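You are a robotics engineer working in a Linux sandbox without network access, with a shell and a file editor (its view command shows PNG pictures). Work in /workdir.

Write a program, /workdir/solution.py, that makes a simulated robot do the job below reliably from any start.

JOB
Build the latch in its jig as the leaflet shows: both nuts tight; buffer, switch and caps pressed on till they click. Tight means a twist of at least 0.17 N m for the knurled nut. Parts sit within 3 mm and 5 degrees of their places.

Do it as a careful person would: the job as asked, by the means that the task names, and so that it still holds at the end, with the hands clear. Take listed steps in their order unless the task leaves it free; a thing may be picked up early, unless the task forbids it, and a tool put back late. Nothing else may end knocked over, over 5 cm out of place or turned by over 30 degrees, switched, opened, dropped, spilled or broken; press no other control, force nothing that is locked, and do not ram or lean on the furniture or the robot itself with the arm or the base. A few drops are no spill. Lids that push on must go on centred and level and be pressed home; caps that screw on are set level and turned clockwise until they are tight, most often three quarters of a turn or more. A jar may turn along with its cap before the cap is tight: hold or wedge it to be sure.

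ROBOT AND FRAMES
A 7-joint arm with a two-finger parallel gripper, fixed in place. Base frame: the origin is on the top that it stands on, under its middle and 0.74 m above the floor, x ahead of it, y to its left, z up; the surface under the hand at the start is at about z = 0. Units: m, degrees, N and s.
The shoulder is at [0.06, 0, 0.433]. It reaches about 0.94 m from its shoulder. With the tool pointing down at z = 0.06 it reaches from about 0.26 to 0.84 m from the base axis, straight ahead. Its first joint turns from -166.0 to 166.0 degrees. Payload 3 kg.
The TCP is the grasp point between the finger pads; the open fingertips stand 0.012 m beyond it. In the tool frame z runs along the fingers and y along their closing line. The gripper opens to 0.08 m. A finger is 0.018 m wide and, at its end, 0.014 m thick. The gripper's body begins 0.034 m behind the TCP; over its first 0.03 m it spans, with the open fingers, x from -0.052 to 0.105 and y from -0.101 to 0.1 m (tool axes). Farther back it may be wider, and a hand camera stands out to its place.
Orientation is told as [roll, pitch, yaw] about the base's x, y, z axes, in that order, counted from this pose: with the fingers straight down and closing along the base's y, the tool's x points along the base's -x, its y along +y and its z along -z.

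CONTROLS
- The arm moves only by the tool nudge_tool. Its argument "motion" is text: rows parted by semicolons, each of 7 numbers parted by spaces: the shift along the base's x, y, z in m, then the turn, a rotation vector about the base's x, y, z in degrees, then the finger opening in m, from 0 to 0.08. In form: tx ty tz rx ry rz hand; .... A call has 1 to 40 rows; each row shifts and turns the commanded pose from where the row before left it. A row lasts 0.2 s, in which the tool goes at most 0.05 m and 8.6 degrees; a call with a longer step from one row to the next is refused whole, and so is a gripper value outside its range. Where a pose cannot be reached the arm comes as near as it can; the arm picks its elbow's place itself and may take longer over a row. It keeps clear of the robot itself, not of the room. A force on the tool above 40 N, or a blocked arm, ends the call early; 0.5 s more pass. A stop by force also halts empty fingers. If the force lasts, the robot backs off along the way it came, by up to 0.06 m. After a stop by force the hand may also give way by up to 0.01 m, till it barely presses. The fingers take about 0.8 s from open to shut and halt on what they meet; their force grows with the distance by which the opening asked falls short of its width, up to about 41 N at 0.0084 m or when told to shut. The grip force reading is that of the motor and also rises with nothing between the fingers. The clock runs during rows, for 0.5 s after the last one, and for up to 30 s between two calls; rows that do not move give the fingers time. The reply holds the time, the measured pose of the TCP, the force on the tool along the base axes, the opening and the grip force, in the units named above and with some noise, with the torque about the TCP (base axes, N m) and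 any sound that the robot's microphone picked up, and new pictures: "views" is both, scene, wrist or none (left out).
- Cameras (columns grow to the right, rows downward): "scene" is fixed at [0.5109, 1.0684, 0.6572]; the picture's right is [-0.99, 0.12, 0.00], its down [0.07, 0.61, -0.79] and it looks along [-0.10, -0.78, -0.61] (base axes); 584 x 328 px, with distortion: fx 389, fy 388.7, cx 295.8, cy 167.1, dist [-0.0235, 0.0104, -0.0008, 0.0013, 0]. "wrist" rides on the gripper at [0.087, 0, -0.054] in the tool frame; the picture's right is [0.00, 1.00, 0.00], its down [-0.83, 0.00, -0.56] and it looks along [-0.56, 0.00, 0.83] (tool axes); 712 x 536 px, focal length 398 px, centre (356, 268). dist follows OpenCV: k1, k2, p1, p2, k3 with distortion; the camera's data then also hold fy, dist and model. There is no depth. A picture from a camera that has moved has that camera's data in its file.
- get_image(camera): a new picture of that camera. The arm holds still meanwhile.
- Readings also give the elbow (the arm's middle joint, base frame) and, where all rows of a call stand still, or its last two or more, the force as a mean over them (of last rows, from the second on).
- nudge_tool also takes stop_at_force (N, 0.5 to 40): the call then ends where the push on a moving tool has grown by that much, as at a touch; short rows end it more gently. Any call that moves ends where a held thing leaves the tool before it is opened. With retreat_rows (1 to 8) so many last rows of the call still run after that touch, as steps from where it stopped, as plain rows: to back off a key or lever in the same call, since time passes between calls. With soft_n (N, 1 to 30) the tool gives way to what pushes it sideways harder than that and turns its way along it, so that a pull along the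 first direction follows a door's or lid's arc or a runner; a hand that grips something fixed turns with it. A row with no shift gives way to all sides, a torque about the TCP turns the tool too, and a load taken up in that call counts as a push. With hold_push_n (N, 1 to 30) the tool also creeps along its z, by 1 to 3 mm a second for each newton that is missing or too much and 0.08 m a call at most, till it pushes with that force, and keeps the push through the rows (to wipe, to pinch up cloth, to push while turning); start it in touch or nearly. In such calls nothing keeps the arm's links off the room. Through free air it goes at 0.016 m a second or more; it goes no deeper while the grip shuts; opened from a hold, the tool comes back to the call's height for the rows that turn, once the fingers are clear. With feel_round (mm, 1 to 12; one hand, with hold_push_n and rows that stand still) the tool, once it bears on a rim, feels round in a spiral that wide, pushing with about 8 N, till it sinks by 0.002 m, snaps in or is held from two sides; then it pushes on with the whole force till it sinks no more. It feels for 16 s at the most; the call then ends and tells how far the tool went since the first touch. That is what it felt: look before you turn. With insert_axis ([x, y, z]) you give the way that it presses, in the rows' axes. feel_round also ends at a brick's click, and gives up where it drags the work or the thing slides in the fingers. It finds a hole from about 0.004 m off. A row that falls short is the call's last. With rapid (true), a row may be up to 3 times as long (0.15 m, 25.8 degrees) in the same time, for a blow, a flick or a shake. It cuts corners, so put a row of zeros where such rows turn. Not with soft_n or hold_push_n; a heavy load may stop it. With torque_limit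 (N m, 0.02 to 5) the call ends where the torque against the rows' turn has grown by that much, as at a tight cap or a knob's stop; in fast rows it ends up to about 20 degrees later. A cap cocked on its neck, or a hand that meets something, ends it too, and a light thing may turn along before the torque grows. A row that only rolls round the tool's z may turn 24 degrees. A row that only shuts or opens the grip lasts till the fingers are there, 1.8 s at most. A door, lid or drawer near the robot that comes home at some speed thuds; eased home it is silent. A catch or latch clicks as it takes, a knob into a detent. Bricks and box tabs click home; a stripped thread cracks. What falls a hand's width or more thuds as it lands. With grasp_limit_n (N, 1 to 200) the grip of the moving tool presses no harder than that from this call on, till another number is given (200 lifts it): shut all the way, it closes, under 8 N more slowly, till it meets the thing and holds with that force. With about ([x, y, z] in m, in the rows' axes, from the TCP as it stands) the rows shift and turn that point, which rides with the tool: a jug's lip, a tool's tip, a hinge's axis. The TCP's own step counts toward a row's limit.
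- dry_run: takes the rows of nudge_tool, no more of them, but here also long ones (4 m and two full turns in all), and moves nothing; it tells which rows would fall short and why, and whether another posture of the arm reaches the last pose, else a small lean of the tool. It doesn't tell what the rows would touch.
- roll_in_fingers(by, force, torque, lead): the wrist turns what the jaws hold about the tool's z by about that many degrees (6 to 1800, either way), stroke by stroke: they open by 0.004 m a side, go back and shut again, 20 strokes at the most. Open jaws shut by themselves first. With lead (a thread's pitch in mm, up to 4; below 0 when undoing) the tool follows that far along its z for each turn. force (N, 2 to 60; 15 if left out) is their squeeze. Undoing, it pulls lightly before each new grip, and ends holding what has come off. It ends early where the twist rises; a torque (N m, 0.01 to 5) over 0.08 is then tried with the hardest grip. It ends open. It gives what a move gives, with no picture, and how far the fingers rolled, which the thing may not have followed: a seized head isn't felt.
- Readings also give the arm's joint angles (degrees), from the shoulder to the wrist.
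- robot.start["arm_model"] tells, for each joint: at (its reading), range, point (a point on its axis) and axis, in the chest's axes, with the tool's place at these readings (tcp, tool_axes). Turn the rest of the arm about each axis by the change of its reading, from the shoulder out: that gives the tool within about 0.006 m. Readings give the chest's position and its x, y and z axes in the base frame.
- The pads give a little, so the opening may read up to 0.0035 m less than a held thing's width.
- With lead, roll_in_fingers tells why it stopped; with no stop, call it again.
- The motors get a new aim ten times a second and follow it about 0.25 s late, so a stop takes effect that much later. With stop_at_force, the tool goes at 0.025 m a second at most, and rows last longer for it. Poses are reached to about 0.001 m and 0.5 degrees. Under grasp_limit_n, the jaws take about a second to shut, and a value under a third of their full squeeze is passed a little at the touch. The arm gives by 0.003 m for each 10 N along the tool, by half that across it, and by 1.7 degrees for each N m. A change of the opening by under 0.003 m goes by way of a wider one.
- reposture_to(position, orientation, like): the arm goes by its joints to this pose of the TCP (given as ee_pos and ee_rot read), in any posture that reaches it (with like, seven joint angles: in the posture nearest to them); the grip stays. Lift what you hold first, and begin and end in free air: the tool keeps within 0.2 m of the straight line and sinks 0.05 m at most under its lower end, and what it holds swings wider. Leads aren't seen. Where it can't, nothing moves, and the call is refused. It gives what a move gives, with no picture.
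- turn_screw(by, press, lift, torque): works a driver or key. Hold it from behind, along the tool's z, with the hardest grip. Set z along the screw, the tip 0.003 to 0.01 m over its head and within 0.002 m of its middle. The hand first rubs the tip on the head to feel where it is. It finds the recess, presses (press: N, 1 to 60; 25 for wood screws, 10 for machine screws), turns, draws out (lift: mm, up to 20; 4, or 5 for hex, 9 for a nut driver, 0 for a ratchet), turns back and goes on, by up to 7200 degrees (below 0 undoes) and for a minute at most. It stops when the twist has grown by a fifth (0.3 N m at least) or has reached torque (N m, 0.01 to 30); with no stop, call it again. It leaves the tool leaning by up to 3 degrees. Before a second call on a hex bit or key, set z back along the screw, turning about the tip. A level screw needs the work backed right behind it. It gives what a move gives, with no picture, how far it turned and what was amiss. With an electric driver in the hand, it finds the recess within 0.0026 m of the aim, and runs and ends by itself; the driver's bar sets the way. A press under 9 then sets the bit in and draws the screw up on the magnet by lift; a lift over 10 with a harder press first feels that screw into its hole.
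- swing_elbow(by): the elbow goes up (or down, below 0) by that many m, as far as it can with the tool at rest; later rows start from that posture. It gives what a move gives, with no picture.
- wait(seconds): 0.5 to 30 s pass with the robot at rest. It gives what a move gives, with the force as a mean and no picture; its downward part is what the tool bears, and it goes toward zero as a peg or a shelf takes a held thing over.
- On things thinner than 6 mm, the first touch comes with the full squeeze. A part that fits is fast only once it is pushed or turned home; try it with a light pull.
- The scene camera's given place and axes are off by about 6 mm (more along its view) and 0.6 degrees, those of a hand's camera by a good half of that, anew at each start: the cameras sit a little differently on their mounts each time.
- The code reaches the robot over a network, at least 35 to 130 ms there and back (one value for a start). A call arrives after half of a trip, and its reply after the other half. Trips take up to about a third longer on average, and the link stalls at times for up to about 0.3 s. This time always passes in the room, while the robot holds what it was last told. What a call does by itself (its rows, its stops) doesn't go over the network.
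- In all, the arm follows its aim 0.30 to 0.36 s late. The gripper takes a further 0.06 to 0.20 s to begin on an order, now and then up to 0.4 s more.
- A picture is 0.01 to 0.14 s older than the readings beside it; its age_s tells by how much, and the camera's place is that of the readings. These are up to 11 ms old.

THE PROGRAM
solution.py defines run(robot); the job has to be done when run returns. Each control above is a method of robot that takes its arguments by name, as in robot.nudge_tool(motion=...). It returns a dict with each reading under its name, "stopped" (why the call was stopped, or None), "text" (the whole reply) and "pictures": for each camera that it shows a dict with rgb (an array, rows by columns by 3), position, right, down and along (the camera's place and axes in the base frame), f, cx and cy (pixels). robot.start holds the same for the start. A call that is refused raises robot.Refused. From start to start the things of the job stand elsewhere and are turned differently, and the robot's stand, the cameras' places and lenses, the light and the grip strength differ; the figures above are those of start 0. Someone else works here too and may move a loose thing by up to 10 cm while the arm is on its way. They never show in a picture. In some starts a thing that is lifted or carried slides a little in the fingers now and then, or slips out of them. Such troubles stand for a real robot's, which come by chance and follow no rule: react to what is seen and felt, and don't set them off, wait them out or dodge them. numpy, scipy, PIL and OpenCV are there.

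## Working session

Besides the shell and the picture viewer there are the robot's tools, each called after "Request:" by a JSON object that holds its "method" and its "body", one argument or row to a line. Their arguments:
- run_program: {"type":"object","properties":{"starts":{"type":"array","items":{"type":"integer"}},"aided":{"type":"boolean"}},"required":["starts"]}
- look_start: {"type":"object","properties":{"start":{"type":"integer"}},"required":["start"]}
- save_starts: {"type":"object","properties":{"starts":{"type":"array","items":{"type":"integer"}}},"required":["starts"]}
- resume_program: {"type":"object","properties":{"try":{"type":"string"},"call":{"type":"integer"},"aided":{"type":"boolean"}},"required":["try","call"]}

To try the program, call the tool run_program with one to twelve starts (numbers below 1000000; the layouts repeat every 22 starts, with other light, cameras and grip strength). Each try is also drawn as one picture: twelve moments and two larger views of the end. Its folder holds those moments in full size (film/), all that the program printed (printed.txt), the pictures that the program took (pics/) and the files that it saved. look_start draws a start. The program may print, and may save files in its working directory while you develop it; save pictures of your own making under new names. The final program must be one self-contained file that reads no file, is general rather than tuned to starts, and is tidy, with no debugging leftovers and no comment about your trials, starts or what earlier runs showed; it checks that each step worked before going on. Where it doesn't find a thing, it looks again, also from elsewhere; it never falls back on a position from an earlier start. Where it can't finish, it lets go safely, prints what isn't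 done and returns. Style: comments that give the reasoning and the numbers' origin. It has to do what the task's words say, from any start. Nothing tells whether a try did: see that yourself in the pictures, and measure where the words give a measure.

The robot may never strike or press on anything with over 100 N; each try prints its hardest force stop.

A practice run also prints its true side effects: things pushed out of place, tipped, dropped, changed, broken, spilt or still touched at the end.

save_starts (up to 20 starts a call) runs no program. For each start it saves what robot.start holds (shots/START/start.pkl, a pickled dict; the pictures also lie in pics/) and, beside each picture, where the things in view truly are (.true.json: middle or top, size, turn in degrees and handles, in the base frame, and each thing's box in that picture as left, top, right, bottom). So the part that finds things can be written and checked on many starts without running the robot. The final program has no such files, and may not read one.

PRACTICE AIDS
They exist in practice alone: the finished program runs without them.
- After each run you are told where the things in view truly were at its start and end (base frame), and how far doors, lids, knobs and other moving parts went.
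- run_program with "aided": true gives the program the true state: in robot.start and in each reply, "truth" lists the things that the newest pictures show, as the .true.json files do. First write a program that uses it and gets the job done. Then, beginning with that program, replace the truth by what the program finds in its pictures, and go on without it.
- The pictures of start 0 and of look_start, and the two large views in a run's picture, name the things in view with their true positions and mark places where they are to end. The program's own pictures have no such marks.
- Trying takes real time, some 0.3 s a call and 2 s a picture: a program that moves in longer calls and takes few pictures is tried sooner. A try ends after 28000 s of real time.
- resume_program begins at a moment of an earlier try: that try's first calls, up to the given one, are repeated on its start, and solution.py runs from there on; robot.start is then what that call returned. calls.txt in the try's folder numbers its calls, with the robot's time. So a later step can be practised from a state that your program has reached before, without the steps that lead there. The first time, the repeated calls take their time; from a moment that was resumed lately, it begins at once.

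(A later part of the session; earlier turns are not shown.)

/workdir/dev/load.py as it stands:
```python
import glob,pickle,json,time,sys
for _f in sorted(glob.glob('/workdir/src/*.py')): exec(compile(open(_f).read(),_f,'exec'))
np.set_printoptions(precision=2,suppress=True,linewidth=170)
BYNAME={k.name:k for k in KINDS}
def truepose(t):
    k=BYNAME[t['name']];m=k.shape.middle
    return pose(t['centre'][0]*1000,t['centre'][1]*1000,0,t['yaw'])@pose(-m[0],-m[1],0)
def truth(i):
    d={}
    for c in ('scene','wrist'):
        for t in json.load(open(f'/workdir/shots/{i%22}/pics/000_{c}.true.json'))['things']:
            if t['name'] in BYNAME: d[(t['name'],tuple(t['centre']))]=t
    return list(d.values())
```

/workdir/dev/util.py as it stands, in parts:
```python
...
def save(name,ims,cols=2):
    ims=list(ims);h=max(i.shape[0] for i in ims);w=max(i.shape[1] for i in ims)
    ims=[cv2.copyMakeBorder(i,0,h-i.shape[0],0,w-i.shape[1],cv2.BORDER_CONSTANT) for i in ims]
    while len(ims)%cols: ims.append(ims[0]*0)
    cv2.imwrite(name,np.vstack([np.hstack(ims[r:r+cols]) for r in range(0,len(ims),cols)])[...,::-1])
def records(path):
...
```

```bash
cd /workdir; cat src/g_arm.py src/h_room.py src/i_look.py
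```

```text
# ---------------------------------------------------------------------------------------------
# The arm
# ---------------------------------------------------------------------------------------------

SHOULDER = np.array([60.0, 0.0, 433.0])


class Trouble(Exception):
    """A step cannot be carried out as planned."""


def stance_of(tool):
    """A tool pose as the arm has it: reach and bearing from the shoulder, height, spin of the last
    joint, and the tilt about the radial and the tangential axis. A straight line between two
    stances goes round the base and never winds the last joint past its stops."""
    x, y = tool[:2, 3] - SHOULDER[:2]
    bearing = math.degrees(math.atan2(y, x))
    upright = pose(yaw=-bearing) @ tool @ DOWN
    spin = wrap(yaw_of(upright) - 45) + 45
    return np.array([math.hypot(x, y), bearing, tool[2, 3], spin, *turn_between(pose(yaw=spin), upright)[:2]])


def tool_at(stance):
    reach, bearing, height, spin, *tilt = stance
    x, y, _ = SHOULDER + reach * heading(bearing)
    return pose(x, y, height, bearing) @ screw(turn=(*tilt, 0)) @ pose(yaw=spin) @ DOWN


def within_reach(tool):
    """Whether the arm gets there with its elbow up. The wrist's centre lies 207 mm behind the TCP
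    and 88 mm towards the base; the last joint turns from -209 to 119 degrees; and near the base
    the sixth joint's stop makes the fingers point inward."""
    reach, bearing, _, spin, _, inward = stance_of(tool)
    across = unit(np.cross(tool[:3, 2], heading(bearing + 90)))
    wrist = tool[:3, 3] - 207 * tool[:3, 2] - 88 * across
    return 235 < np.linalg.norm(wrist - SHOULDER) < 714 and -106 < spin < 196 and inward > (260 - reach) / 5


def line(start, end, step=36.0, turn=7.5):
    """Poses from start (left out) to end, at most a row's length apart."""
    a, b = stance_of(start), stance_of(end)
    d = np.abs(b - a)
    length = np.linalg.norm([d[0], math.radians(d[1]) * max(a[0], b[0]), d[2]])
    angle = math.hypot(b[1] + b[3] - a[1] - a[3], math.hypot(d[4], d[5]) + math.radians(d[1]) * np.abs([a[4:], b[4:]]).max())
    n = max(1, math.ceil(max(length / step, angle / turn)))
    return [tool_at(a + (b - a) * (i + 1) / n) for i in range(n)]


class Arm:
    """Moves the robot in absolute poses. Rows add to the pose last commanded, not to the one
    reached, so that pose (aim) is kept track of here."""

    def __init__(self, robot):
        self.robot, self.reply = robot, robot.start
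        self.aim, self.opening = self.tool, WIDEST
        self.heard = ""
        # The camera's place on the hand as the robot gives it, and what has to be added to that.
        self.given_mount = inv(self.tool) @ camera_pose(robot.start["pictures"]["wrist"])
        self.mount_error = np.eye(4)

    @property
    def tool(self):
        T = np.eye(4)
        T[:3, :3] = Rotation.from_euler("xyz", self.reply["ee_rot"], degrees=True).as_matrix()
        return pose(*np.array(self.reply["ee_pos"]) * 1000) @ T @ DOWN

    @property
    def width(self):
        return self.reply["grip_width"] * 1000

    def motion(self, path, opening):
        rows = []
        for before, after in zip([self.aim] + path, path):
            numbers = [*(after - before)[:3, 3] / 1000, *turn_between(before, after), opening / 1000]
            rows.append(" ".join(f"{n:.6f}" for n in numbers))
        return "; ".join(rows)

    def call(self, control, **arguments):
        self.reply = getattr(self.robot, control)(**arguments)
        return self.reply

    def follow(self, path, opening=None, look=False, **options):
        """Runs through these poses. Returns why the arm stopped early, or None."""
        self.opening = self.opening if opening is None else float(np.clip(opening, 0, WIDEST))
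        # Two still rows let the arm, which lags by a third of a second, come to rest for the picture.
        path = list(path) + [path[-1]] * (2 if look else 0)
        for i in range(0, len(path), 40):
            part, views = path[i:i + 40], "wrist" if look and i + 40 >= len(path) else "none"
            self.call("nudge_tool", motion=self.motion(part, self.opening), views=views, **options)
            if self.reply["stopped"]:
                self.aim = self.tool
                return self.reply["stopped"]
            self.aim = part[-1]
        return None

    def can_follow(self, path):
        path = path[::-math.ceil(len(path) / 40)][::-1]
        try:
            return "fall short" not in self.robot.dry_run(motion=self.motion(path, self.opening))["text"]
        except self.robot.Refused:
            return False

    def view(self):
        picture = (self.reply.get("pictures") or {}).get("wrist")
        if picture is None:
            picture = self.robot.get_image(camera="wrist")["pictures"]["wrist"]
        given = camera_pose(picture)
        return View(picture, given @ self.mount_error, given @ inv(self.given_mount), self.width)
# ---------------------------------------------------------------------------------------------
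# What is where, and how to get past it
# ---------------------------------------------------------------------------------------------

# The robot stands on a plate that overhangs the bench (measured with the wrist camera).
STAND = np.array([(-200.0, -140.0, 75.0), (150.0, 210.0, 100.0)])
TRUNK = np.array([(*p, z) for p in arc(*SHOULDER[:2], 94, 0, 355, 60) for z in range(100, 440, 12)])
# The part of the bench that is searched, in the jig's frame: about what the arm can reach of it.
FIELD = np.array([(-470.0, -330.0), (530.0, 290.0)])


def patch(corner, side_a, side_b, step):
    """Points all over a parallelogram."""
    a, b = (np.linspace(0, 1, int(np.linalg.norm(side) / step) + 2)[:, None] * side for side in (side_a, side_b))
    return (corner + a[:, None] + b).reshape(-1, 3)


def keep_off(points, margin):
    return np.c_[points, np.full(len(points), margin)]


def clearance(tool, opening, cloud, held=None):
    """The room left between the hand, with what it holds, and the bench or a cloud of points (x, y,
    z, margin to keep from it); below 0 they are too near. Capped at 20 mm."""
    bodies = [(tool, hand_boxes(opening))]
    if held is not None:
        bodies.append((tool @ held.at, np.array([(held.kind.shape.low, held.kind.shape.high)])))
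    cloud = cloud[np.abs(cloud[:, :3] - tool[:3, 3] + 90 * tool[:3, 2]).max(1) < 260]
    room = 20.0
    for at, boxes in bodies:
        local = apply(inv(at), cloud[:, :3])
        for i, (low, high) in enumerate(boxes):
            lowest = at[2, 3] + np.minimum(at[2, :3] * low, at[2, :3] * high).sum()
            room = min(room, lowest - (1.0 if i < 2 else 4.0))      # only the pads may come near the bench
            near = cloud[:, 2] + cloud[:, 3] + room > lowest
            if near.any():
                beyond = np.maximum(low - local[near], local[near] - high)
                gap = np.linalg.norm(np.maximum(beyond, 0), axis=1) + np.minimum(beyond.max(1), 0)
                room = min(room, (gap - cloud[near, 3]).min())
    return room


class Room:
    def __init__(self):
        self.jig = self.leaflet = None
        self.loose, self.fitted = [], []
        low, (x, y, z) = STAND[0], np.diag(STAND[1] - STAND[0])
        self.fixed = [keep_off(np.vstack([patch(low + z, x, y, 12), patch(low + x, y, z, 7), patch(low, x, z, 7),
                                          patch(low + y, x, z, 7)]), 5), keep_off(TRUNK, 10)]

    def leaflet_corners(self):
        lean = math.radians(LEAFLET_LEAN)
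        section = [(0, 0), (LEAFLET_HEIGHT * math.sin(lean), LEAFLET_HEIGHT * math.cos(lean)), (LEAFLET_DEPTH, 0)]
        return apply(self.leaflet, [(x * LEAFLET_WIDTH / 2, y, z) for x in (-1, 1) for y, z in section])

    def add_leaflet(self, at):
        """The leaflet, and the wall that may rise right behind its prop."""
        self.leaflet = at
        foot, top, back, other_foot = self.leaflet_corners()[:4]
        width = other_foot - foot
        card = np.vstack([patch(foot, width, top - foot, 10), patch(back, width, top - back, 20)])
        wall = patch(apply(self.jig, (-800, apply(inv(self.jig), back)[1], 0)), self.jig[:3, 0] * 1600, (0, 0, 700), 25)
        self.fixed += [keep_off(card, 10), keep_off(wall, 10)]

    def cloud(self, close_to=None):
        """Everything to keep off. The latch and the thing about to be gripped are known precisely,
        the other loose things less so."""
        parts = list(self.fixed)
        if self.jig is not None:
            parts.append(keep_off(apply(self.jig, JIG.skin), 0.3))
        for thing in self.fitted + self.loose:
            margin = 0.3 if thing is close_to or thing in self.fitted else 2.0
            parts.append(keep_off(apply(thing.at, thing.kind.shape.skin), margin))
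        return np.vstack(parts)

    def routes(self, start, goal, opening, held=None):
        """Free ways between two poses, the shortest first: straight, by a greater height, and, next
        to the robot's stand, outward from it before going up."""
        cloud = self.cloud()
        ends = [(end[:3, 3], clearance(end, opening, cloud, held)) for end in (start, goal)]

        def free(tool):
            needed = min([6] + [room - 0.5 + 0.05 * np.linalg.norm(tool[:3, 3] - place) for place, room in ends])
            return clearance(tool, opening, cloud, held) >= needed

        a, b = stance_of(start), stance_of(goal)
        for out in (0, 260, 330):
            if out and min(a[0], b[0]) >= out:
                continue
            for height in (0, 90, 120, 170, 230, 320):
                if 0 < height <= min(a[2], b[2]):
                    continue
                outside = [np.r_[max(s[0], out), s[1:]] for s in (a, b)]
                raised = [np.r_[s[:2], max(s[2], height), s[3:]] for s in outside]
                corners = [tool_at(s) for s in (a, outside[0], raised[0], raised[1], outside[1], b)]
                legs = [pair for pair in zip(corners, corners[1:]) if not np.allclose(*pair, atol=1e-3)]
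                if all(free(tool) for leg in legs for tool in line(*leg, 14, 6)):
                    # A still row at each corner keeps the lagging arm from cutting it.
                    yield [tool for leg in legs for tool in line(*leg) + [leg[1]]][:-1] or [goal]

    def hide_from(self, view):
        """Blinds a view to all that is not open bench."""
        view.mask(corners_of(STAND))
        view.mask(TRUNK[::7])
        if self.leaflet is not None:
            view.mask(self.leaflet_corners())
        view.mask(apply(self.jig, corners_of(np.array([JIG.low - (2, 2, 0), (*JIG.high[:2] + 2, DECK + 2)]))))
        for shape, at in [(JIG, self.jig)] + [(thing.kind.shape, thing.at) for thing in self.fitted]:
            view.mask(apply(at, shape.vertices[::5]))
        rows, columns = np.mgrid[:view.size[1]:4, :view.size[0]:4]
        spots = apply(inv(self.jig), view.on_level(np.dstack([columns, rows]), 10))[..., :2]
        beyond = ((spots < FIELD[0]) | (spots > FIELD[1])).any(2)
        view.blind |= cv2.resize(beyond.astype(np.uint8), tuple(view.size), interpolation=cv2.INTER_NEAREST)
# ---------------------------------------------------------------------------------------------
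# Getting to know the bench
# ---------------------------------------------------------------------------------------------

OVERHEAD = 300.0        # with the TCP this high the fingers pass over the leaflet


class Scout:
    """Moves the hand about the room and keeps what it sees there up to date."""

    def __init__(self, robot):
        self.robot, self.arm, self.room = robot, Arm(robot), Room()
        self.held = None            # the thing in the fingers, with its pose in the tool frame
        self.bench_colour = None

    def travel(self, goal, opening=None, look=True, then=()):
        """Goes to a pose through free air, if there is a way and the arm can go on from there
        through the poses `then`. Returns whether it did."""
        arm = self.arm
        span = arm.width if self.held else max(arm.width, opening or 0)
        for path in itertools.islice(self.room.routes(arm.aim, goal, span, self.held), 3):
            if arm.can_follow(path + list(then)):
                stopped = arm.follow(path, opening, look)
                if stopped and not self.held:
                    raise Trouble(f"the arm was stopped on its way: {stopped}")
                if np.linalg.norm((arm.tool - arm.aim)[:3, 3]) > 2:
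                    arm.aim = arm.tool
                    arm.follow(line(arm.aim, goal), look=look)
                return not stopped
        return False

    def look(self):
        view = self.arm.view()
        self.bench_colour = view.sort_colours(self.bench_colour)
        return view

    def note(self, view):
        """Brings the list of loose things up to date from a view."""
        room = self.room
        room.hide_from(view)
        if self.held:
            view.mask(apply(view.tool @ self.held.at, self.held.kind.shape.vertices))
        taken = [thing.kind for thing in room.fitted + [self.held] if thing]
        for thing in list(room.loose):
            bare, in_sight = share_of(view, thing, view.colours["bench"])
            if bare > 0.6 and in_sight > 0.6:
                room.loose.remove(thing)
        for thing in find_things(view, [kind for kind in KINDS if taken.count(kind) < kind.count]):
            rivals = [other for other in room.loose if thing.overlaps(other)]
            if all(thing.trust > 0.9 * other.trust or (thing.certain and other.kind is thing.kind and not thing.matches(other))
                   for other in rivals):
                room.loose = [other for other in room.loose if other not in rivals] + [thing]
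        return view

    def known(self, kind):
        return [thing for thing in self.room.loose if thing.kind is kind and thing.certain]

    def survey(self):
        """Gets to know the jig, the leaflet and all the parts."""
        self.find_jig()
        views = self.calibrate(self.find_leaflet())
        for view in itertools.chain(views, self.sweep(views)):
            self.note(view)
            if all(len(self.known(kind)) >= kind.count for kind in KINDS):
                break

    def facing(self, spot, distance, yaw, pitch=0.0):
        """The tool pose that has this spot in the middle of the wrist picture."""
        tool = pose(yaw=yaw) @ screw(turn=(0, pitch, 0)) @ DOWN
        return shifted(tool, *(spot - apply(tool @ self.arm.given_mount, (0, 0, distance))))

    def find_jig(self):
        """First with the scene camera; if the label does not show there, from above with the wrist camera."""
        arm = self.arm
        picture = self.robot.start["pictures"]["scene"]
        arm.follow(line(arm.aim, shifted(arm.aim, z=max(0, OVERHEAD - arm.aim[2, 3]))), WIDEST)
        for bearing in (None, 30, -15, 75, -60):
            views = []
            if bearing is not None and self.travel(tool_at((340, bearing, OVERHEAD + 60, 0, 0, 0))):
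                views.append(self.look())
                picture = self.robot.get_image(camera="scene")["pictures"]["scene"]
            views.append(View(picture, camera_pose(picture)))
            views[-1].sort_colours()
            for view in views:
                self.room.jig = find_jig(view)
                if self.room.jig is not None:
                    return
        raise Trouble("the jig was not found")

    def find_leaflet(self):
        """Looks from above the jig towards its back, which also gives a better place for the jig."""
        room = self.room
        for x, y, turn in ((0, 20, 90), (60, -40, 100), (-60, -40, 80), (0, -120, 60), (0, -120, 120), (0, -60, -90)):
            tool = room.jig @ pose(x, y, OVERHEAD, turn) @ DOWN
            if within_reach(tool) and self.travel(tool):
                view = self.look()
                jig = find_jig(view)
                room.jig = room.jig if jig is None else jig
                leaflet = find_leaflet(view, room.jig)
                if leaflet is not None and jig is not None:
                    room.add_leaflet(leaflet)
                    return view
        raise Trouble("the leaflet and the jig were not found from above")

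    def calibrate(self, high_view):
        """The camera is not quite where the robot says. Pictures of the jig from all sides and at
        several tilts give both the camera's true place on the hand and the jig's place."""
        room, views = self.room, [high_view]
        bearing = stance_of(room.jig @ DOWN)[1]
        stances = [(-70, -75, 0, 190), (10, -50, 0, 135), (70, -20, 25, 175), (-70, 30, -12, 180), (70, 75, 0, 160),
                   (-70, 120, 22, 170), (-10, 145, 0, 135), (70, 170, 0, 200)]
        if stance_of(self.arm.aim)[3] > 45:
            stances.reverse()
        for x, spin, pitch, distance in stances:
            for tilt in (pitch, 0):
                tool = self.facing(apply(room.jig, (x, -10, DECK)), distance, bearing + spin, tilt)
                if within_reach(tool) and clearance(tool, WIDEST, room.cloud()) > 10 and self.travel(tool):
                    views.append(self.look())
                    break
        fit = Fit(views, JIG, room.jig, (10, 10, 0.3, 0, 0, 5), reaches=(20, 14, 9, 6, 4, 3, 2, 2),
                  mount_slack=(5, 5, 5, 0.6, 0.6, 0.6))
        if len(views) < 5 or fit.support < 0.5:
            raise Trouble("the camera could not be calibrated on the jig")
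        room.jig, self.arm.mount_error = fit.at, self.arm.mount_error @ fit.mount
        return views

    def sights(self, tool, spots):
        """Which of these spots the wrist camera shows, from this pose, well enough to tell the parts
        apart: at a pixel a millimetre or more, not too aslant and clear of the picture's edge."""
        camera = tool @ self.arm.given_mount
        eye, local = camera[:3, 3], apply(inv(camera), spots)
        seen = (local[:, 2] < 390) & (np.abs(local[:, :2]) < local[:, 2:] * (0.80, 0.58)).all(1)
        seen &= unit(eye - spots)[:, 2] > 0.6
        card = np.array([[(-LEAFLET_WIDTH / 2, 30, 0), (LEAFLET_WIDTH / 2, LEAFLET_DEPTH, LEAFLET_HEIGHT)]])
        for at, boxes in ((tool, finger_boxes(WIDEST - 16) + [[-5], [5]]), (np.eye(4), STAND[None] + [[-4], [4]]),
                          (self.room.leaflet, card), (self.room.jig, np.array([(JIG.low, JIG.high + (0, 0, 10))]))):
            seen[seen] = ~behind_boxes(apply(inv(at), spots[seen]), apply(inv(at), eye), boxes)
        return seen

    def sweep(self, covered=(), near=None, height=200.0):
        """Yields views until the whole field has been seen, each from the pose that shows most of
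        what is left; with `near`, the bench round that place comes first."""
        room = self.room
        spots = apply(room.jig, patch(np.r_[FIELD[0], 10], *np.diag(np.r_[FIELD[1] - FIELD[0], 0])[:2], 30))
        spots = spots[np.linalg.norm(spots[:, :2] - SHOULDER[:2], axis=1) < 870]
        worth = np.ones(len(spots)) if near is None else 1 + 20 * (np.linalg.norm(spots - near, axis=1) < 130)
        for view in covered:
            worth = worth * ~self.sights(view.tool, spots)
        tools = [tool_at((reach, bearing, height, spin, 0, 0)) @ screw(turn=(0, pitch, 0))
                 for reach in (280, 400, 520, 640) for bearing in range(-50, 101, 15)
                 for spin in range(-90, 181, 45) for pitch in (0, 25)]
        tools = [tool for tool in tools if within_reach(tool)]
        seen = np.array([self.sights(tool, spots) for tool in tools])
        stances, cloud = np.array([stance_of(tool) for tool in tools]), room.cloud()
        while (seen @ worth).max() >= 2:
            effort = np.abs(stances - stance_of(self.arm.aim)) @ (0.2, 2, 0, 1, 1, 1)
            i = np.argmax(seen @ worth / (400 + effort))
            if clearance(tools[i], WIDEST, cloud) > 15 and self.travel(tools[i], WIDEST):
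                worth = worth * ~seen[i]
                yield self.look()
            seen[i] = False
```

```bash
cd /workdir; cat src/j_handle.py dev/rec.py dev/main_mech.py dev/util.py; cat runs/012_start0/calls.txt | sed -n 25,75p | cut -c1-150; ls runs/012_start0 runs/012_start0/pics | head -80
```

```text
# ---------------------------------------------------------------------------------------------
# Picking up and putting down
# ---------------------------------------------------------------------------------------------

LIFT = 30.0         # clears the bench's other parts' feet, yet stays under the robot's stand


class Grasp:
    def __init__(self, grip, tool, opening, direct):
        self.grip, self.tool, self.opening = grip, tool, opening
        self.direct = direct        # whether the part can go into the latch held like this


def tool_on(grip, angle, tilt=0.0):
    """The tool's pose, in a part's frame, with its closing line at this angle and tilted about it."""
    lowest = FINGERTIP * math.cos(math.radians(tilt)) + 9 * abs(math.sin(math.radians(tilt)))
    return pose(*grip.place[:2], grip.tip + lowest, angle - 90) @ screw(turn=(0, tilt, 0)) @ DOWN


def effort(a, b):
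    """A measure of how far the hand has to turn between two poses, with a dislike of the wrist's stops."""
    a, b = stance_of(a), stance_of(b)
    return abs(a[3] - b[3]) / 60 + max(0.0, abs(b[3] - 45) - 120) / 15


class Handler(Scout):
    def deliveries(self, kind, in_hand, grip, goal, cloud, start):
        """(cost, tool pose) for each way to hold a part at its goal, the best first."""
        options = []
        for turn in np.arange(0, 360, kind.period or 10):
            tool = shifted(goal, z=grip.early) @ pose(yaw=turn) @ inv(in_hand)
            if within_reach(tool) and within_reach(shifted(tool, z=60)):
                room = clearance(tool, grip.width + 3, cloud)
                if room > 0:
                    options.append((effort(start, tool) - 1.5 * min(room, 3), tool))
        return sorted(options, key=lambda option: option[0])

    def grasps(self, thing, goal):
        """Ways to pick a thing up, the best first. Those from straight above that also suit the
        latch come before those, tilted or askew, that only serve to move it to a better spot."""
        kind, cloud = thing.kind, self.room.cloud(close_to=thing)
        for direct in (True, False):
            options = []
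            for grip in kind.grips + ([] if direct else kind.spare_grips):
                # The pads turn a thin wall into line as they close, or else hold it by its ends.
                skews = (0,) if direct or grip.width > 20 else (0, -12, 12, -24, 24)
                angles = ([(a, 0) for a in range(0, 360, 10)] if grip.angle is None else
                          [(grip.angle + flip + skew, skew) for flip in (0, 180) for skew in skews])
                for (angle, skew), tilt in itertools.product(angles, (0,) if direct else (0, -12, 12, -22, 22, -30, 30, 38, 46)):
                    local = tool_on(grip, angle, tilt)
                    tool = thing.at @ local
                    if not within_reach(tool):
                        continue
                    cost = effort(self.arm.aim, tool) + abs(tilt) / 10 + abs(skew) / 5 + 2 * (grip not in kind.grips)
                    if direct and kind.period:
                        onward = self.deliveries(kind, inv(local), grip, goal, cloud, tool)
                        if not onward:
                            continue
                        cost += onward[0][0]
                    for play in (8, 4):
                        opening = grip.width + play + 0.4 * abs(skew)
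                        room = clearance(tool, opening, cloud)
                        if room > 0 and all(clearance(shifted(tool, z=z), opening, cloud) > 0 for z in (15, LIFT)):
                            options.append((cost - 1.5 * min(room, 2) - play / 2, Grasp(grip, tool, opening, direct)))
                            break
            yield from (grasp for _, grasp in sorted(options, key=lambda option: option[0]))

    def locate(self, kind, near=None):
        """A loose thing of this kind, searched for if none is known."""
        for height in (200.0, 150.0):
            views = self.sweep(near=near, height=height)
            while not self.known(kind):
                view = next(views, None)
                if view is None:
                    break
                self.note(view)
        things = self.known(kind) or [thing for thing in self.room.loose if thing.kind is kind]
        if not things:
            raise Trouble(f"no {kind.name} was found")
        return max(things, key=lambda thing: thing.score)

    def approach(self, thing, goal):
        """Brings the open fingers just over a thing, by way of a look from farther off. Returns the
        thing as seen from there and the grasp, or None if it is no longer where it was."""
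        for close in (False, True):
            for grasp in itertools.islice(self.grasps(thing, goal), 25):
                above = shifted(grasp.tool, z=max(thing.kind.shape.high[2] + 5 - grasp.grip.tip, 12))
                stop = above if close else grasp.tool @ pose(z=-65)
                if self.travel(stop, grasp.opening, then=line(stop, grasp.tool)):
                    break
            else:
                raise Trouble(f"the {thing.kind.name} cannot be reached")
            view = self.note(self.look())
            again = [other for other in self.room.loose if other.kind is thing.kind and other.overlaps(thing)]
            log('approach', thing.kind.name, close, grasp.direct, stance_of(grasp.tool), [(o.middle - thing.middle, round(o.score, 2), round(o.detail, 1)) for o in again], self.arm.reply['joint angles'])
            if not again or again[0] is thing and not close:
                self.room.loose = [other for other in self.room.loose if other is not thing]
                return None
            before, thing = thing, again[0]
        fresh = settle(view, thing.kind, thing.at, 1.5)
        thing.at = fresh.at
        if not fresh.matches(before):
            return None
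        if not thing.kind.period:
            thing.at = pose(*thing.at[:3, 3], yaw_of(before.at))
        elif abs(wrap(yaw_of(inv(before.at) @ thing.at))) > 90:
            thing.at = thing.at @ pose(yaw=180)
        grasp.tool = thing.at @ inv(before.at) @ grasp.tool
        return thing, grasp

    def in_hand(self, view, held, slack):
        """Fits the held part in a view; slack is in the tool's axes, about the TCP."""
        fit = Fit([view], held.kind.shape, view.tool @ held.at, slack, frame=view.tool, reaches=(8, 5, 3, 2, 2))
        return Thing(held.kind, inv(view.tool) @ fit.at, fit.support)

    def pick(self, thing, grasp):
        arm = self.arm
        stopped = arm.follow(line(arm.aim, grasp.tool, 5), stop_at_force=5)
        log('down', stopped, (arm.tool - grasp.tool)[:3, 3], arm.reply['force'])
        if stopped:
            arm.follow(line(arm.aim, shifted(arm.aim, z=LIFT)))
            return False
        arm.follow([arm.aim], 0)
        expected = Thing(thing.kind, inv(arm.tool) @ thing.at)
        log('shut', arm.width, arm.reply['grasp_force'], (arm.tool - grasp.tool)[:3, 3], arm.reply['force'])
        self.room.loose.remove(thing)
        arm.follow(line(arm.aim, shifted(arm.aim, z=LIFT), 10), look=True)
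        view = self.look()
        self.held = self.in_hand(view, expected, (1.5, 1, 0.05, 0.3, 1, 3 if thing.kind.period else 0))
        free = self.in_hand(view, self.held, (3, 3, 3, 3, 3, 3 if thing.kind.period else 0))
        log('lifted', arm.width, arm.reply['force'], 'shift', self.held.middle - expected.middle, turn_between(expected.at, self.held.at), round(self.held.score, 2), 'free', free.middle - expected.middle, turn_between(expected.at, free.at), round(free.score, 2))
        return True

    def seat(self, grip, goal, entry):
        """Lowers the held part onto its pins, which it meets `entry` mm above its goal."""
        arm, held = self.arm, self.held
        clear = max([JIG.high[2]] + [apply(t.at, t.kind.shape.high)[2] for t in self.room.fitted]) + 9 - goal[2, 3] - grip.early
        for _, tool in self.deliveries(held.kind, held.at, grip, goal, self.room.cloud(), arm.aim)[:8]:
            if self.travel(shifted(tool, z=clear), then=[tool]):
                break
        else:
            raise Trouble(f"the {held.kind.name} cannot be brought to its place")
        view = self.look()
        again = self.in_hand(view, held, (1.5, 1, 0.05, 0.3, 1, 3 if held.kind.period else 0))
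        log('over', stance_of(tool), 'shift', again.middle - held.middle, turn_between(held.at, again.at), round(again.score, 2), 'err', (arm.tool - arm.aim)[:3, 3], arm.reply['joint angles'])
        stopped = arm.follow(line(arm.aim, shifted(tool, z=entry - grip.early + 2), 5), stop_at_force=5)
        log('entry', stopped, 'err', (arm.tool - arm.aim)[:3, 3], turn_between(arm.aim, arm.tool), arm.reply['force'])
        stopped = arm.follow(line(arm.aim, shifted(tool, z=0 if grip.early else -3), 2), stop_at_force=5)
        log('seat', stopped, 'err', (arm.tool - tool)[:3, 3], turn_between(tool, arm.tool), arm.reply['force'], arm.reply.get('sound'))
        return tool, clear

    def let_go(self, grip, rise):
        arm = self.arm
        thing = Thing(self.held.kind, arm.tool @ self.held.at)
        arm.follow([arm.aim], grip.width + 3.5)
        self.held = None
        log('open', arm.width, arm.reply['force'])
        stopped = arm.follow(line(arm.aim, shifted(arm.aim, z=rise), 10), look=True)
        return thing


# ---- development only ----
import pickle, time, traceback, zlib, base64
np.set_printoptions(precision=2, suppress=True, linewidth=170)
class Rec:
    def __init__(s, robot):
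        s._r = robot; s.start = robot.start; s.Refused = robot.Refused; s.n = 0
        s._f = open('rec.pkl', 'wb'); s._dump(('start', {}, robot.start))
    def _dump(s, x):
        name, kw, r = x
        if isinstance(r, dict) and r.get('pictures'):
            r = dict(r); r['pictures'] = {c: {**p, 'rgb': cv2.imencode('.png', np.ascontiguousarray(p['rgb']))[1]} for c, p in r['pictures'].items()}
        pickle.dump((name, kw, r), s._f); s._f.flush()
    def __getattr__(s, name):
        f = getattr(s._r, name)
        def g(**kw):
            s.n += 1
            try: r = f(**kw)
            except s.Refused as e:
                s._dump((name, kw, 'REFUSED ' + str(e))); log('refused', name, e); raise
            s._dump((name, kw, r)); return r
        return g
_LOG = None; REC = None
def log(*a):
    global _LOG
    if _LOG is None: _LOG = open('log.txt', 'w')
    print(f'[{REC.n if REC else 0}]', *a, file=_LOG, flush=True)
def state_of(s):
    T=lambda t:(KINDS.index(t.kind),t.at,t.score,t.detail)
    return dict(jig=s.room.jig,leaflet=s.room.leaflet,loose=[T(t) for t in s.room.loose],fitted=[T(t) for t in s.room.fitted],held=s.held and T(s.held),
        gm=s.arm.given_mount,me=s.arm.mount_error,aim=s.arm.aim,opening=s.arm.opening,bench=s.bench_colour)
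def checkpoint(s,tag):
    with open('states.pkl','ab') as f: pickle.dump((REC.n,tag,state_of(s)),f)
    log('checkpoint',tag)
def restore(cls,robot,d):
    robot.start=dict(robot.start); robot.start['pictures']=robot._r.get_image(camera='wrist')['pictures'] if not (robot.start.get('pictures') or {}).get('wrist') else robot.start['pictures']
    s=cls(robot);T=lambda t:Thing(KINDS[t[0]],*t[1:])
    s.room.jig=d['jig'];s.room.add_leaflet(d['leaflet']);s.room.loose=[T(t) for t in d['loose']];s.room.fitted=[T(t) for t in d['fitted']];s.held=d['held'] and T(d['held'])
    s.arm.given_mount=d['gm'];s.arm.mount_error=d['me'];s.arm.aim=d['aim'];s.arm.opening=d['opening'];s.bench_colour=d['bench']
    return s
def do(s,kind,goal,entry,release=True):
    for attempt in range(4):
        got=s.approach(s.locate(kind),goal)
        if got and s.pick(*got): break
    grip=got[1].grip
    tool,clear=s.seat(grip,goal,entry)
    if release: finish(s,grip,goal,clear)
    return grip,tool,clear
def finish(s,grip,goal,clear):
    kind=s.held.kind
    t=s.let_go(grip,clear+25);t.at=pose(*t.at[:2,3],goal[2,3],yaw_of(t.at));v=s.look()
    f=Fit([v],kind.shape,t.at,(1,1,0,0,0,3 if kind.period else 0),reaches=(4,3,2,2),screens=[(JIG,s.room.jig)]+[(o.kind.shape,o.at) for o in s.room.fitted])
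    e=inv(goal)@f.at;log('placed',kind.name,e[:3,3],round(yaw_of(e),2),round(f.support,2),'hand said',(inv(goal)@t.at)[:3,3],s.arm.reply['time'])
    t.at=f.at;s.room.fitted.append(t);checkpoint(s,kind.name)
def press(s,tool):
    arm=s.arm
    for i in range(10):
        st=arm.follow(line(arm.aim,shifted(arm.aim,z=-1.5),0.75),stop_at_force=30)
        txt=[l for l in arm.reply['text'].split('\n') if not l.startswith(('ee_','force','wrist','grip','grasp','joint','elbow','chest','time'))]
        log('press',st,(arm.tool-tool)[:3,3],arm.reply['force'],txt,[k for k in arm.reply if 'sound' in k])
        if 'click' in arm.reply['text'] or arm.reply['force'][2]>25: break
    arm.follow([shifted(arm.tool,z=0.3)] if arm.reply['force'][2]<8 else [shifted(arm.aim,z=arm.reply['force'][2]*0.25)])
def run(robot):
    global REC
    REC = robot = Rec(robot)
    s=Handler(robot); s.survey(); m=s.arm.mount_error
    log('jig',s.room.jig[:3,3],yaw_of(s.room.jig),m[:3,3],turn_between(np.eye(4),m))
    for t in s.room.loose: log(t.kind.name,t.middle,round(t.score,2),round(t.detail,1))
    checkpoint(s,'survey')
    do(s,BACK,pose(*s.room.jig[:2,3],DECK,yaw_of(s.room.jig)),17)
    P=s.room.fitted[0].at
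    for kind,p in ((SWITCH,(-56,-17)),(BUFFER,BUFFER_PIN)):
        goal=P@pose(*p,SHEET);grip,tool,clear=do(s,kind,goal,8,False);checkpoint(s,'press');press(s,tool);finish(s,grip,goal,clear)
    for p in PIVOTS: do(s,BUSH,P@pose(*p,SHEET),35)
    do(s,FORK,P@pose(*PIVOTS[0],4),18)
    do(s,CATCH,P@pose(*PIVOTS[1],4),18)
exec(open('/workdir/dev/load.py').read())
def overlay(view,items,img=None,z=1,screens=(),col=(255,0,255)):
    img=view.rgb.copy() if img is None else img
    if z!=1 and img.shape[0]==view.rgb.shape[0]: img=cv2.resize(img,None,fx=z,fy=z,interpolation=cv2.INTER_CUBIC)
    for shape,at in items:
        k,o=view.edges_of(shape,at,screens)
        if len(k):
          for p in (view.project(apply(at,shape.points[k]))+0.5)*z-0.5: cv2.circle(img,(int(round(p[0])),int(round(p[1]))),0,col,-1)
    return img
def mkview(v):
    rgb=cv2.imdecode(v[0],1);return View(dict(rgb=rgb,f=398.1,cx=356.,cy=268.),v[1].copy(),v[2],v[3])
def survey(path):
    d=pickle.load(open(path+'/survey.pkl','rb'));d['views']=[mkview(v) for v in d['views']];return d
def save(name,ims,cols=2):
    ims=list(ims);h=max(i.shape[0] for i in ims);w=max(i.shape[1] for i in ims)
    ims=[cv2.copyMakeBorder(i,0,h-i.shape[0],0,w-i.shape[1],cv2.BORDER_CONSTANT) for i in ims]
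    while len(ims)%cols: ims.append(ims[0]*0)
    cv2.imwrite(name,np.vstack([np.hstack(ims[r:r+cols]) for r in range(0,len(ims),cols)])[...,::-1])
def records(path):
    out=[]
    with open(path+'/rec.pkl','rb') as f:
        while True:
            try: n,kw,r=pickle.load(f)
            except EOFError: return out
            if isinstance(r,dict) and r.get('pictures'):
                for p in r['pictures'].values(): p['rgb']=cv2.imdecode(p['rgb'],1)
            out.append((n,kw,r))
25 41.4 s nudge_tool
26 42.0 s dry_run
27 48.5 s nudge_tool
28 48.9 s dry_run
29 50.2 s nudge_tool
30 52.8 s nudge_tool
31 53.9 s nudge_tool
32 55.6 s nudge_tool
33 55.8 s dry_run
34 59.8 s nudge_tool
35 60.9 s nudge_tool
36 63.2 s nudge_tool
37 64.7 s nudge_tool
38 67.0 s nudge_tool
39 67.2 s dry_run
40 70.0 s nudge_tool
41 70.5 s dry_run
42 72.0 s nudge_tool
43 73.2 s dry_run
44 76.7 s nudge_tool
45 77.4 s dry_run
46 81.1 s nudge_tool
47 82.9 s nudge_tool
48 84.5 s nudge_tool
49 86.2 s nudge_tool
50 86.5 s dry_run
51 90.9 s nudge_tool
52 93.1 s nudge_tool
53 94.3 s nudge_tool
54 95.4 s nudge_tool
55 96.5 s nudge_tool
56 97.6 s nudge_tool
57 98.7 s nudge_tool
58 99.8 s nudge_tool
59 100.9 s nudge_tool
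60 102.0 s nudge_tool
61 103.0 s nudge_tool
62 104.5 s nudge_tool
63 107.0 s nudge_tool
64 107.4 s dry_run
65 109.7 s nudge_tool
66 110.1 s dry_run
67 111.6 s nudge_tool
68 113.2 s nudge_tool
69 114.3 s nudge_tool
70 116.2 s nudge_tool
runs/012_start0:
calls.txt
film
film.png
log.txt
pics
printed.txt
rec.pkl
solution.py
states.pkl

runs/012_start0/pics:
000_scene.json
000_scene.png
000_wrist.json
000_wrist.png
003_wrist.json
003_wrist.png
006_wrist.json
006_wrist.png
008_wrist.json
008_wrist.png
010_wrist.json
010_wrist.png
013_wrist.json
013_wrist.png
015_wrist.json
015_wrist.png
018_wrist.json
018_wrist.png
020_wrist.json
020_wrist.png
022_wrist.json
022_wrist.png
025_wrist.json
025_wrist.png
028_wrist.json
028_wrist.png
030_wrist.json
030_wrist.png
033_wrist.json
033_wrist.png
036_wrist.json
036_wrist.png
040_wrist.json
040_wrist.png
042_wrist.json
042_wrist.png
047_wrist.json
047_wrist.png
050_wrist.json
050_wrist.png
052_wrist.json
052_wrist.png
055_wrist.json
055_wrist.png
057_wrist.json
057_wrist.png
061_wrist.json
061_wrist.png
064_wrist.json
064_wrist.png
079_wrist.json
079_wrist.png
081_wrist.json
081_wrist.png
084_wrist.json
084_wrist.png
087_wrist.json
087_wrist.png
```

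```bash
cd /workdir; cat dev/load.py; cat > /tmp/a.py <<'E'
exec(open('/workdir/dev/util.py').read())
R=records('runs/012_start0')
ims=[]
for i,(n,kw,r) in enumerate(R):
    if isinstance(r,dict) and r.get('pictures') and i in (34,38,49,51,63,70):
        ims.append(r['pictures']['wrist']['rgb'])
save('pics/m1.png',ims,2)
for i in (36,53,60,61,62): print(i,R[i][1],R[i][2]['text'][:900],'\n')
E
python3 /tmp/a.py; cat runs/012_start0/printed.txt | tail -20
```

```text
import glob,pickle,json,time,sys
for _f in sorted(glob.glob('/workdir/src/*.py')): exec(compile(open(_f).read(),_f,'exec'))
np.set_printoptions(precision=2,suppress=True,linewidth=170)
BYNAME={k.name:k for k in KINDS}
def truepose(t):
    k=BYNAME[t['name']];m=k.shape.middle
    return pose(t['centre'][0]*1000,t['centre'][1]*1000,0,t['yaw'])@pose(-m[0],-m[1],0)
def truth(i):
    d={}
    for c in ('scene','wrist'):
        for t in json.load(open(f'/workdir/shots/{i%22}/pics/000_{c}.true.json'))['things']:
            if t['name'] in BYNAME: d[(t['name'],tuple(t['centre']))]=t
    return list(d.values())
36 {'motion': '0.000000 0.000000 -0.002000 0.000000 -0.000000 0.000000 0.000000; 0.000000 0.000000 -0.002000 0.000000 0.000000 0.000000 0.000000; 0.000000 0.000000 -0.002000 0.000000 0.000000 0.000000 0.000000; 0.000000 0.000000 -0.002000 0.000000 0.000000 0.000000 0.000000; 0.000000 0.000000 -0.002000 0.000000 0.000000 0.000000 0.000000; 0.000000 0.000000 -0.002000 0.000000 0.000000 -0.000000 0.000000; 0.000000 0.000000 -0.002000 0.000000 0.000000 0.000000 0.000000; 0.000000 0.000000 -0.002000 0.000000 0.000000 0.000000 0.000000; 0.000000 0.000000 -0.002000 0.000000 0.000000 0.000000 0.000000; 0.000000 0.000000 -0.002000 0.000000 0.000000 0.000000 0.000000; 0.000000 0.000000 -0.002000 0.000000 0.000000 0.000000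 0.000000', 'views': 'none', 'stop_at_force': 5} time: 63.2
ee_pos: [0.4922, 0.2694, 0.0438]
ee_rot: [-0.4, -0.2, 45.5]
force: [-0.9, 0.1, -3.6]
wrist_torque: [-0.02, -0.04, -0.04]
grip_width: 0.0028
grasp_force: 41.1
joint angles: [10.7, 44.1, 14.9, 125.2, -43.7, 15.4, 18.6]
elbow: [0.329, 0.0736, 0.6027]
joints allow a turn about the tool's z of: [180.0, -240.0]
chest position: [-0.0002, 0.0001, 0.4329]
chest axes: [[1.0, 0.0, 0.0], [0.0, 1.0, 0.0], [0.0, 0.0, 1.0]]
stopped in row 8: the force on the tool changed by as much as was asked; the commanded pose now lies on the row's line, as far along as the tool got 

53 {'motion': '0.000000 0.000000 -0.001857 0.000000 0.000000 0.000000 0.000000; 0.000000 0.000000 -0.001857 0.000000 0.000000 0.000000 0.000000; 0.000000 0.000000 -0.001857 0.000000 0.000000 0.000000 0.000000; 0.000000 0.000000 -0.001857 -0.000000 -0.000000 -0.000000 0.000000; 0.000000 0.000000 -0.001857 0.000000 0.000000 0.000000 0.000000; 0.000000 0.000000 -0.001857 0.000000 0.000000 0.000000 0.000000; 0.000000 0.000000 -0.001857 0.000000 0.000000 0.000000 0.000000', 'views': 'none', 'stop_at_force': 5} time: 94.3
ee_pos: [0.5091, 0.3487, 0.0472]
ee_rot: [0.3, 0.8, 133.9]
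force: [-0.4, 0.6, 0.4]
wrist_torque: [0.03, -0.05, 0.03]
grip_width: 0.0231
grasp_force: 40.4
joint angles: [7.7, 51.8, 26.5, 112.5, -50.4, 28.2, -62.3]
elbow: [0.3452, 0.0784, 0.5691]
joints allow a turn about the tool's z of: [250.0, -150.0]
chest position: [-0.0002, 0.0001, 0.4329]
chest axes: [[1.0, 0.0, 0.0], [0.0, 1.0, 0.0], [0.0, 0.0, 1.0]]
stopped in row 3: the force on the tool changed by as much as was asked; the commanded pose now lies on the row's line, as far along as the tool got 

60 {'motion': '0.000000 0.000000 -0.000750 0.000000 0.000000 0.000000 0.000000; 0.000000 0.000000 -0.000750 0.000000 0.000000 0.000000 0.000000', 'views': 'none', 'stop_at_force': 30} time: 102.0
ee_pos: [0.5109, 0.3503, 0.0469]
ee_rot: [0.1, 0.8, 133.9]
force: [-5.3, -4.6, 26.2]
wrist_torque: [-0.09, 0.14, 0.03]
grip_width: 0.0231
grasp_force: 41.5
joint angles: [7.9, 52.0, 26.4, 112.1, -50.3, 28.2, -62.3]
elbow: [0.3447, 0.0766, 0.5675]
joints allow a turn about the tool's z of: [250.0, -150.0]
chest position: [-0.0004, 0.0, 0.4329]
chest axes: [[1.0, 0.0, 0.0004], [0.0, 1.0, 0.0003], [-0.0004, -0.0003, 1.0]] 

61 {'motion': '0.000000 0.000000 0.006550 0.000000 0.000000 0.000000 0.000000', 'views': 'none'} time: 103.0
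ee_pos: [0.5108, 0.3502, 0.0471]
ee_rot: [-0.1, 0.8, 133.9]
force: [2.5, 2.3, 7.8]
wrist_torque: [0.0, -0.02, -0.02]
grip_width: 0.0231
grasp_force: 41.2
joint angles: [7.9, 51.9, 26.3, 112.2, -50.4, 27.9, -62.2]
elbow: [0.3459, 0.0765, 0.5708]
joints allow a turn about the tool's z of: [250.0, -150.0]
chest position: [-0.0002, 0.0001, 0.4329]
chest axes: [[1.0, 0.0, 0.0001], [0.0, 1.0, 0.0001], [-0.0001, -0.0001, 1.0]] 

62 {'motion': '0.000000 0.000000 0.000000 0.000000 0.000000 0.000000 0.027500', 'views': 'none'} time: 104.5
ee_pos: [0.5105, 0.3499, 0.0471]
ee_rot: [0.0, 0.8, 133.9]
force: [0.1, 0.1, -0.4]
mean force: [-0.23, -0.12, 0.28]
wrist_torque: [0.03, 0.02, 0.01]
grip_width: 0.0273
grasp_force: 0.0
joint angles: [7.9, 51.9, 26.4, 112.3, -50.4, 27.9, -62.2]
elbow: [0.3459, 0.0765, 0.5708]
joints allow a turn about the tool's z of: [250.0, -150.0]
chest position: [-0.0002, 0.0001, 0.4329]
chest axes: [[1.0, 0.0, 0.0], [0.0, 1.0, 0.0], [0.0, 0.0, 1.0]] 

Traceback (most recent call last):
  File "solution.py", line 1350, in run
    goal=P@pose(*p,SHEET);grip,tool,clear=do(s,kind,goal,8,False);checkpoint(s,'press');press(s,tool);finish(s,grip,goal,clear)
                                          ~~^^^^^^^^^^^^^^^^^^^^^
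  File "solution.py", line 1323, in do
    tool,clear=s.seat(grip,goal,entry)
               ~~~~~~^^^^^^^^^^^^^^^^^
  File "solution.py", line 1257, in seat
    raise Trouble(f"the {held.kind.name} cannot be brought to its place")
<run_path>.Trouble: the rubber buffer cannot be brought to its place
```

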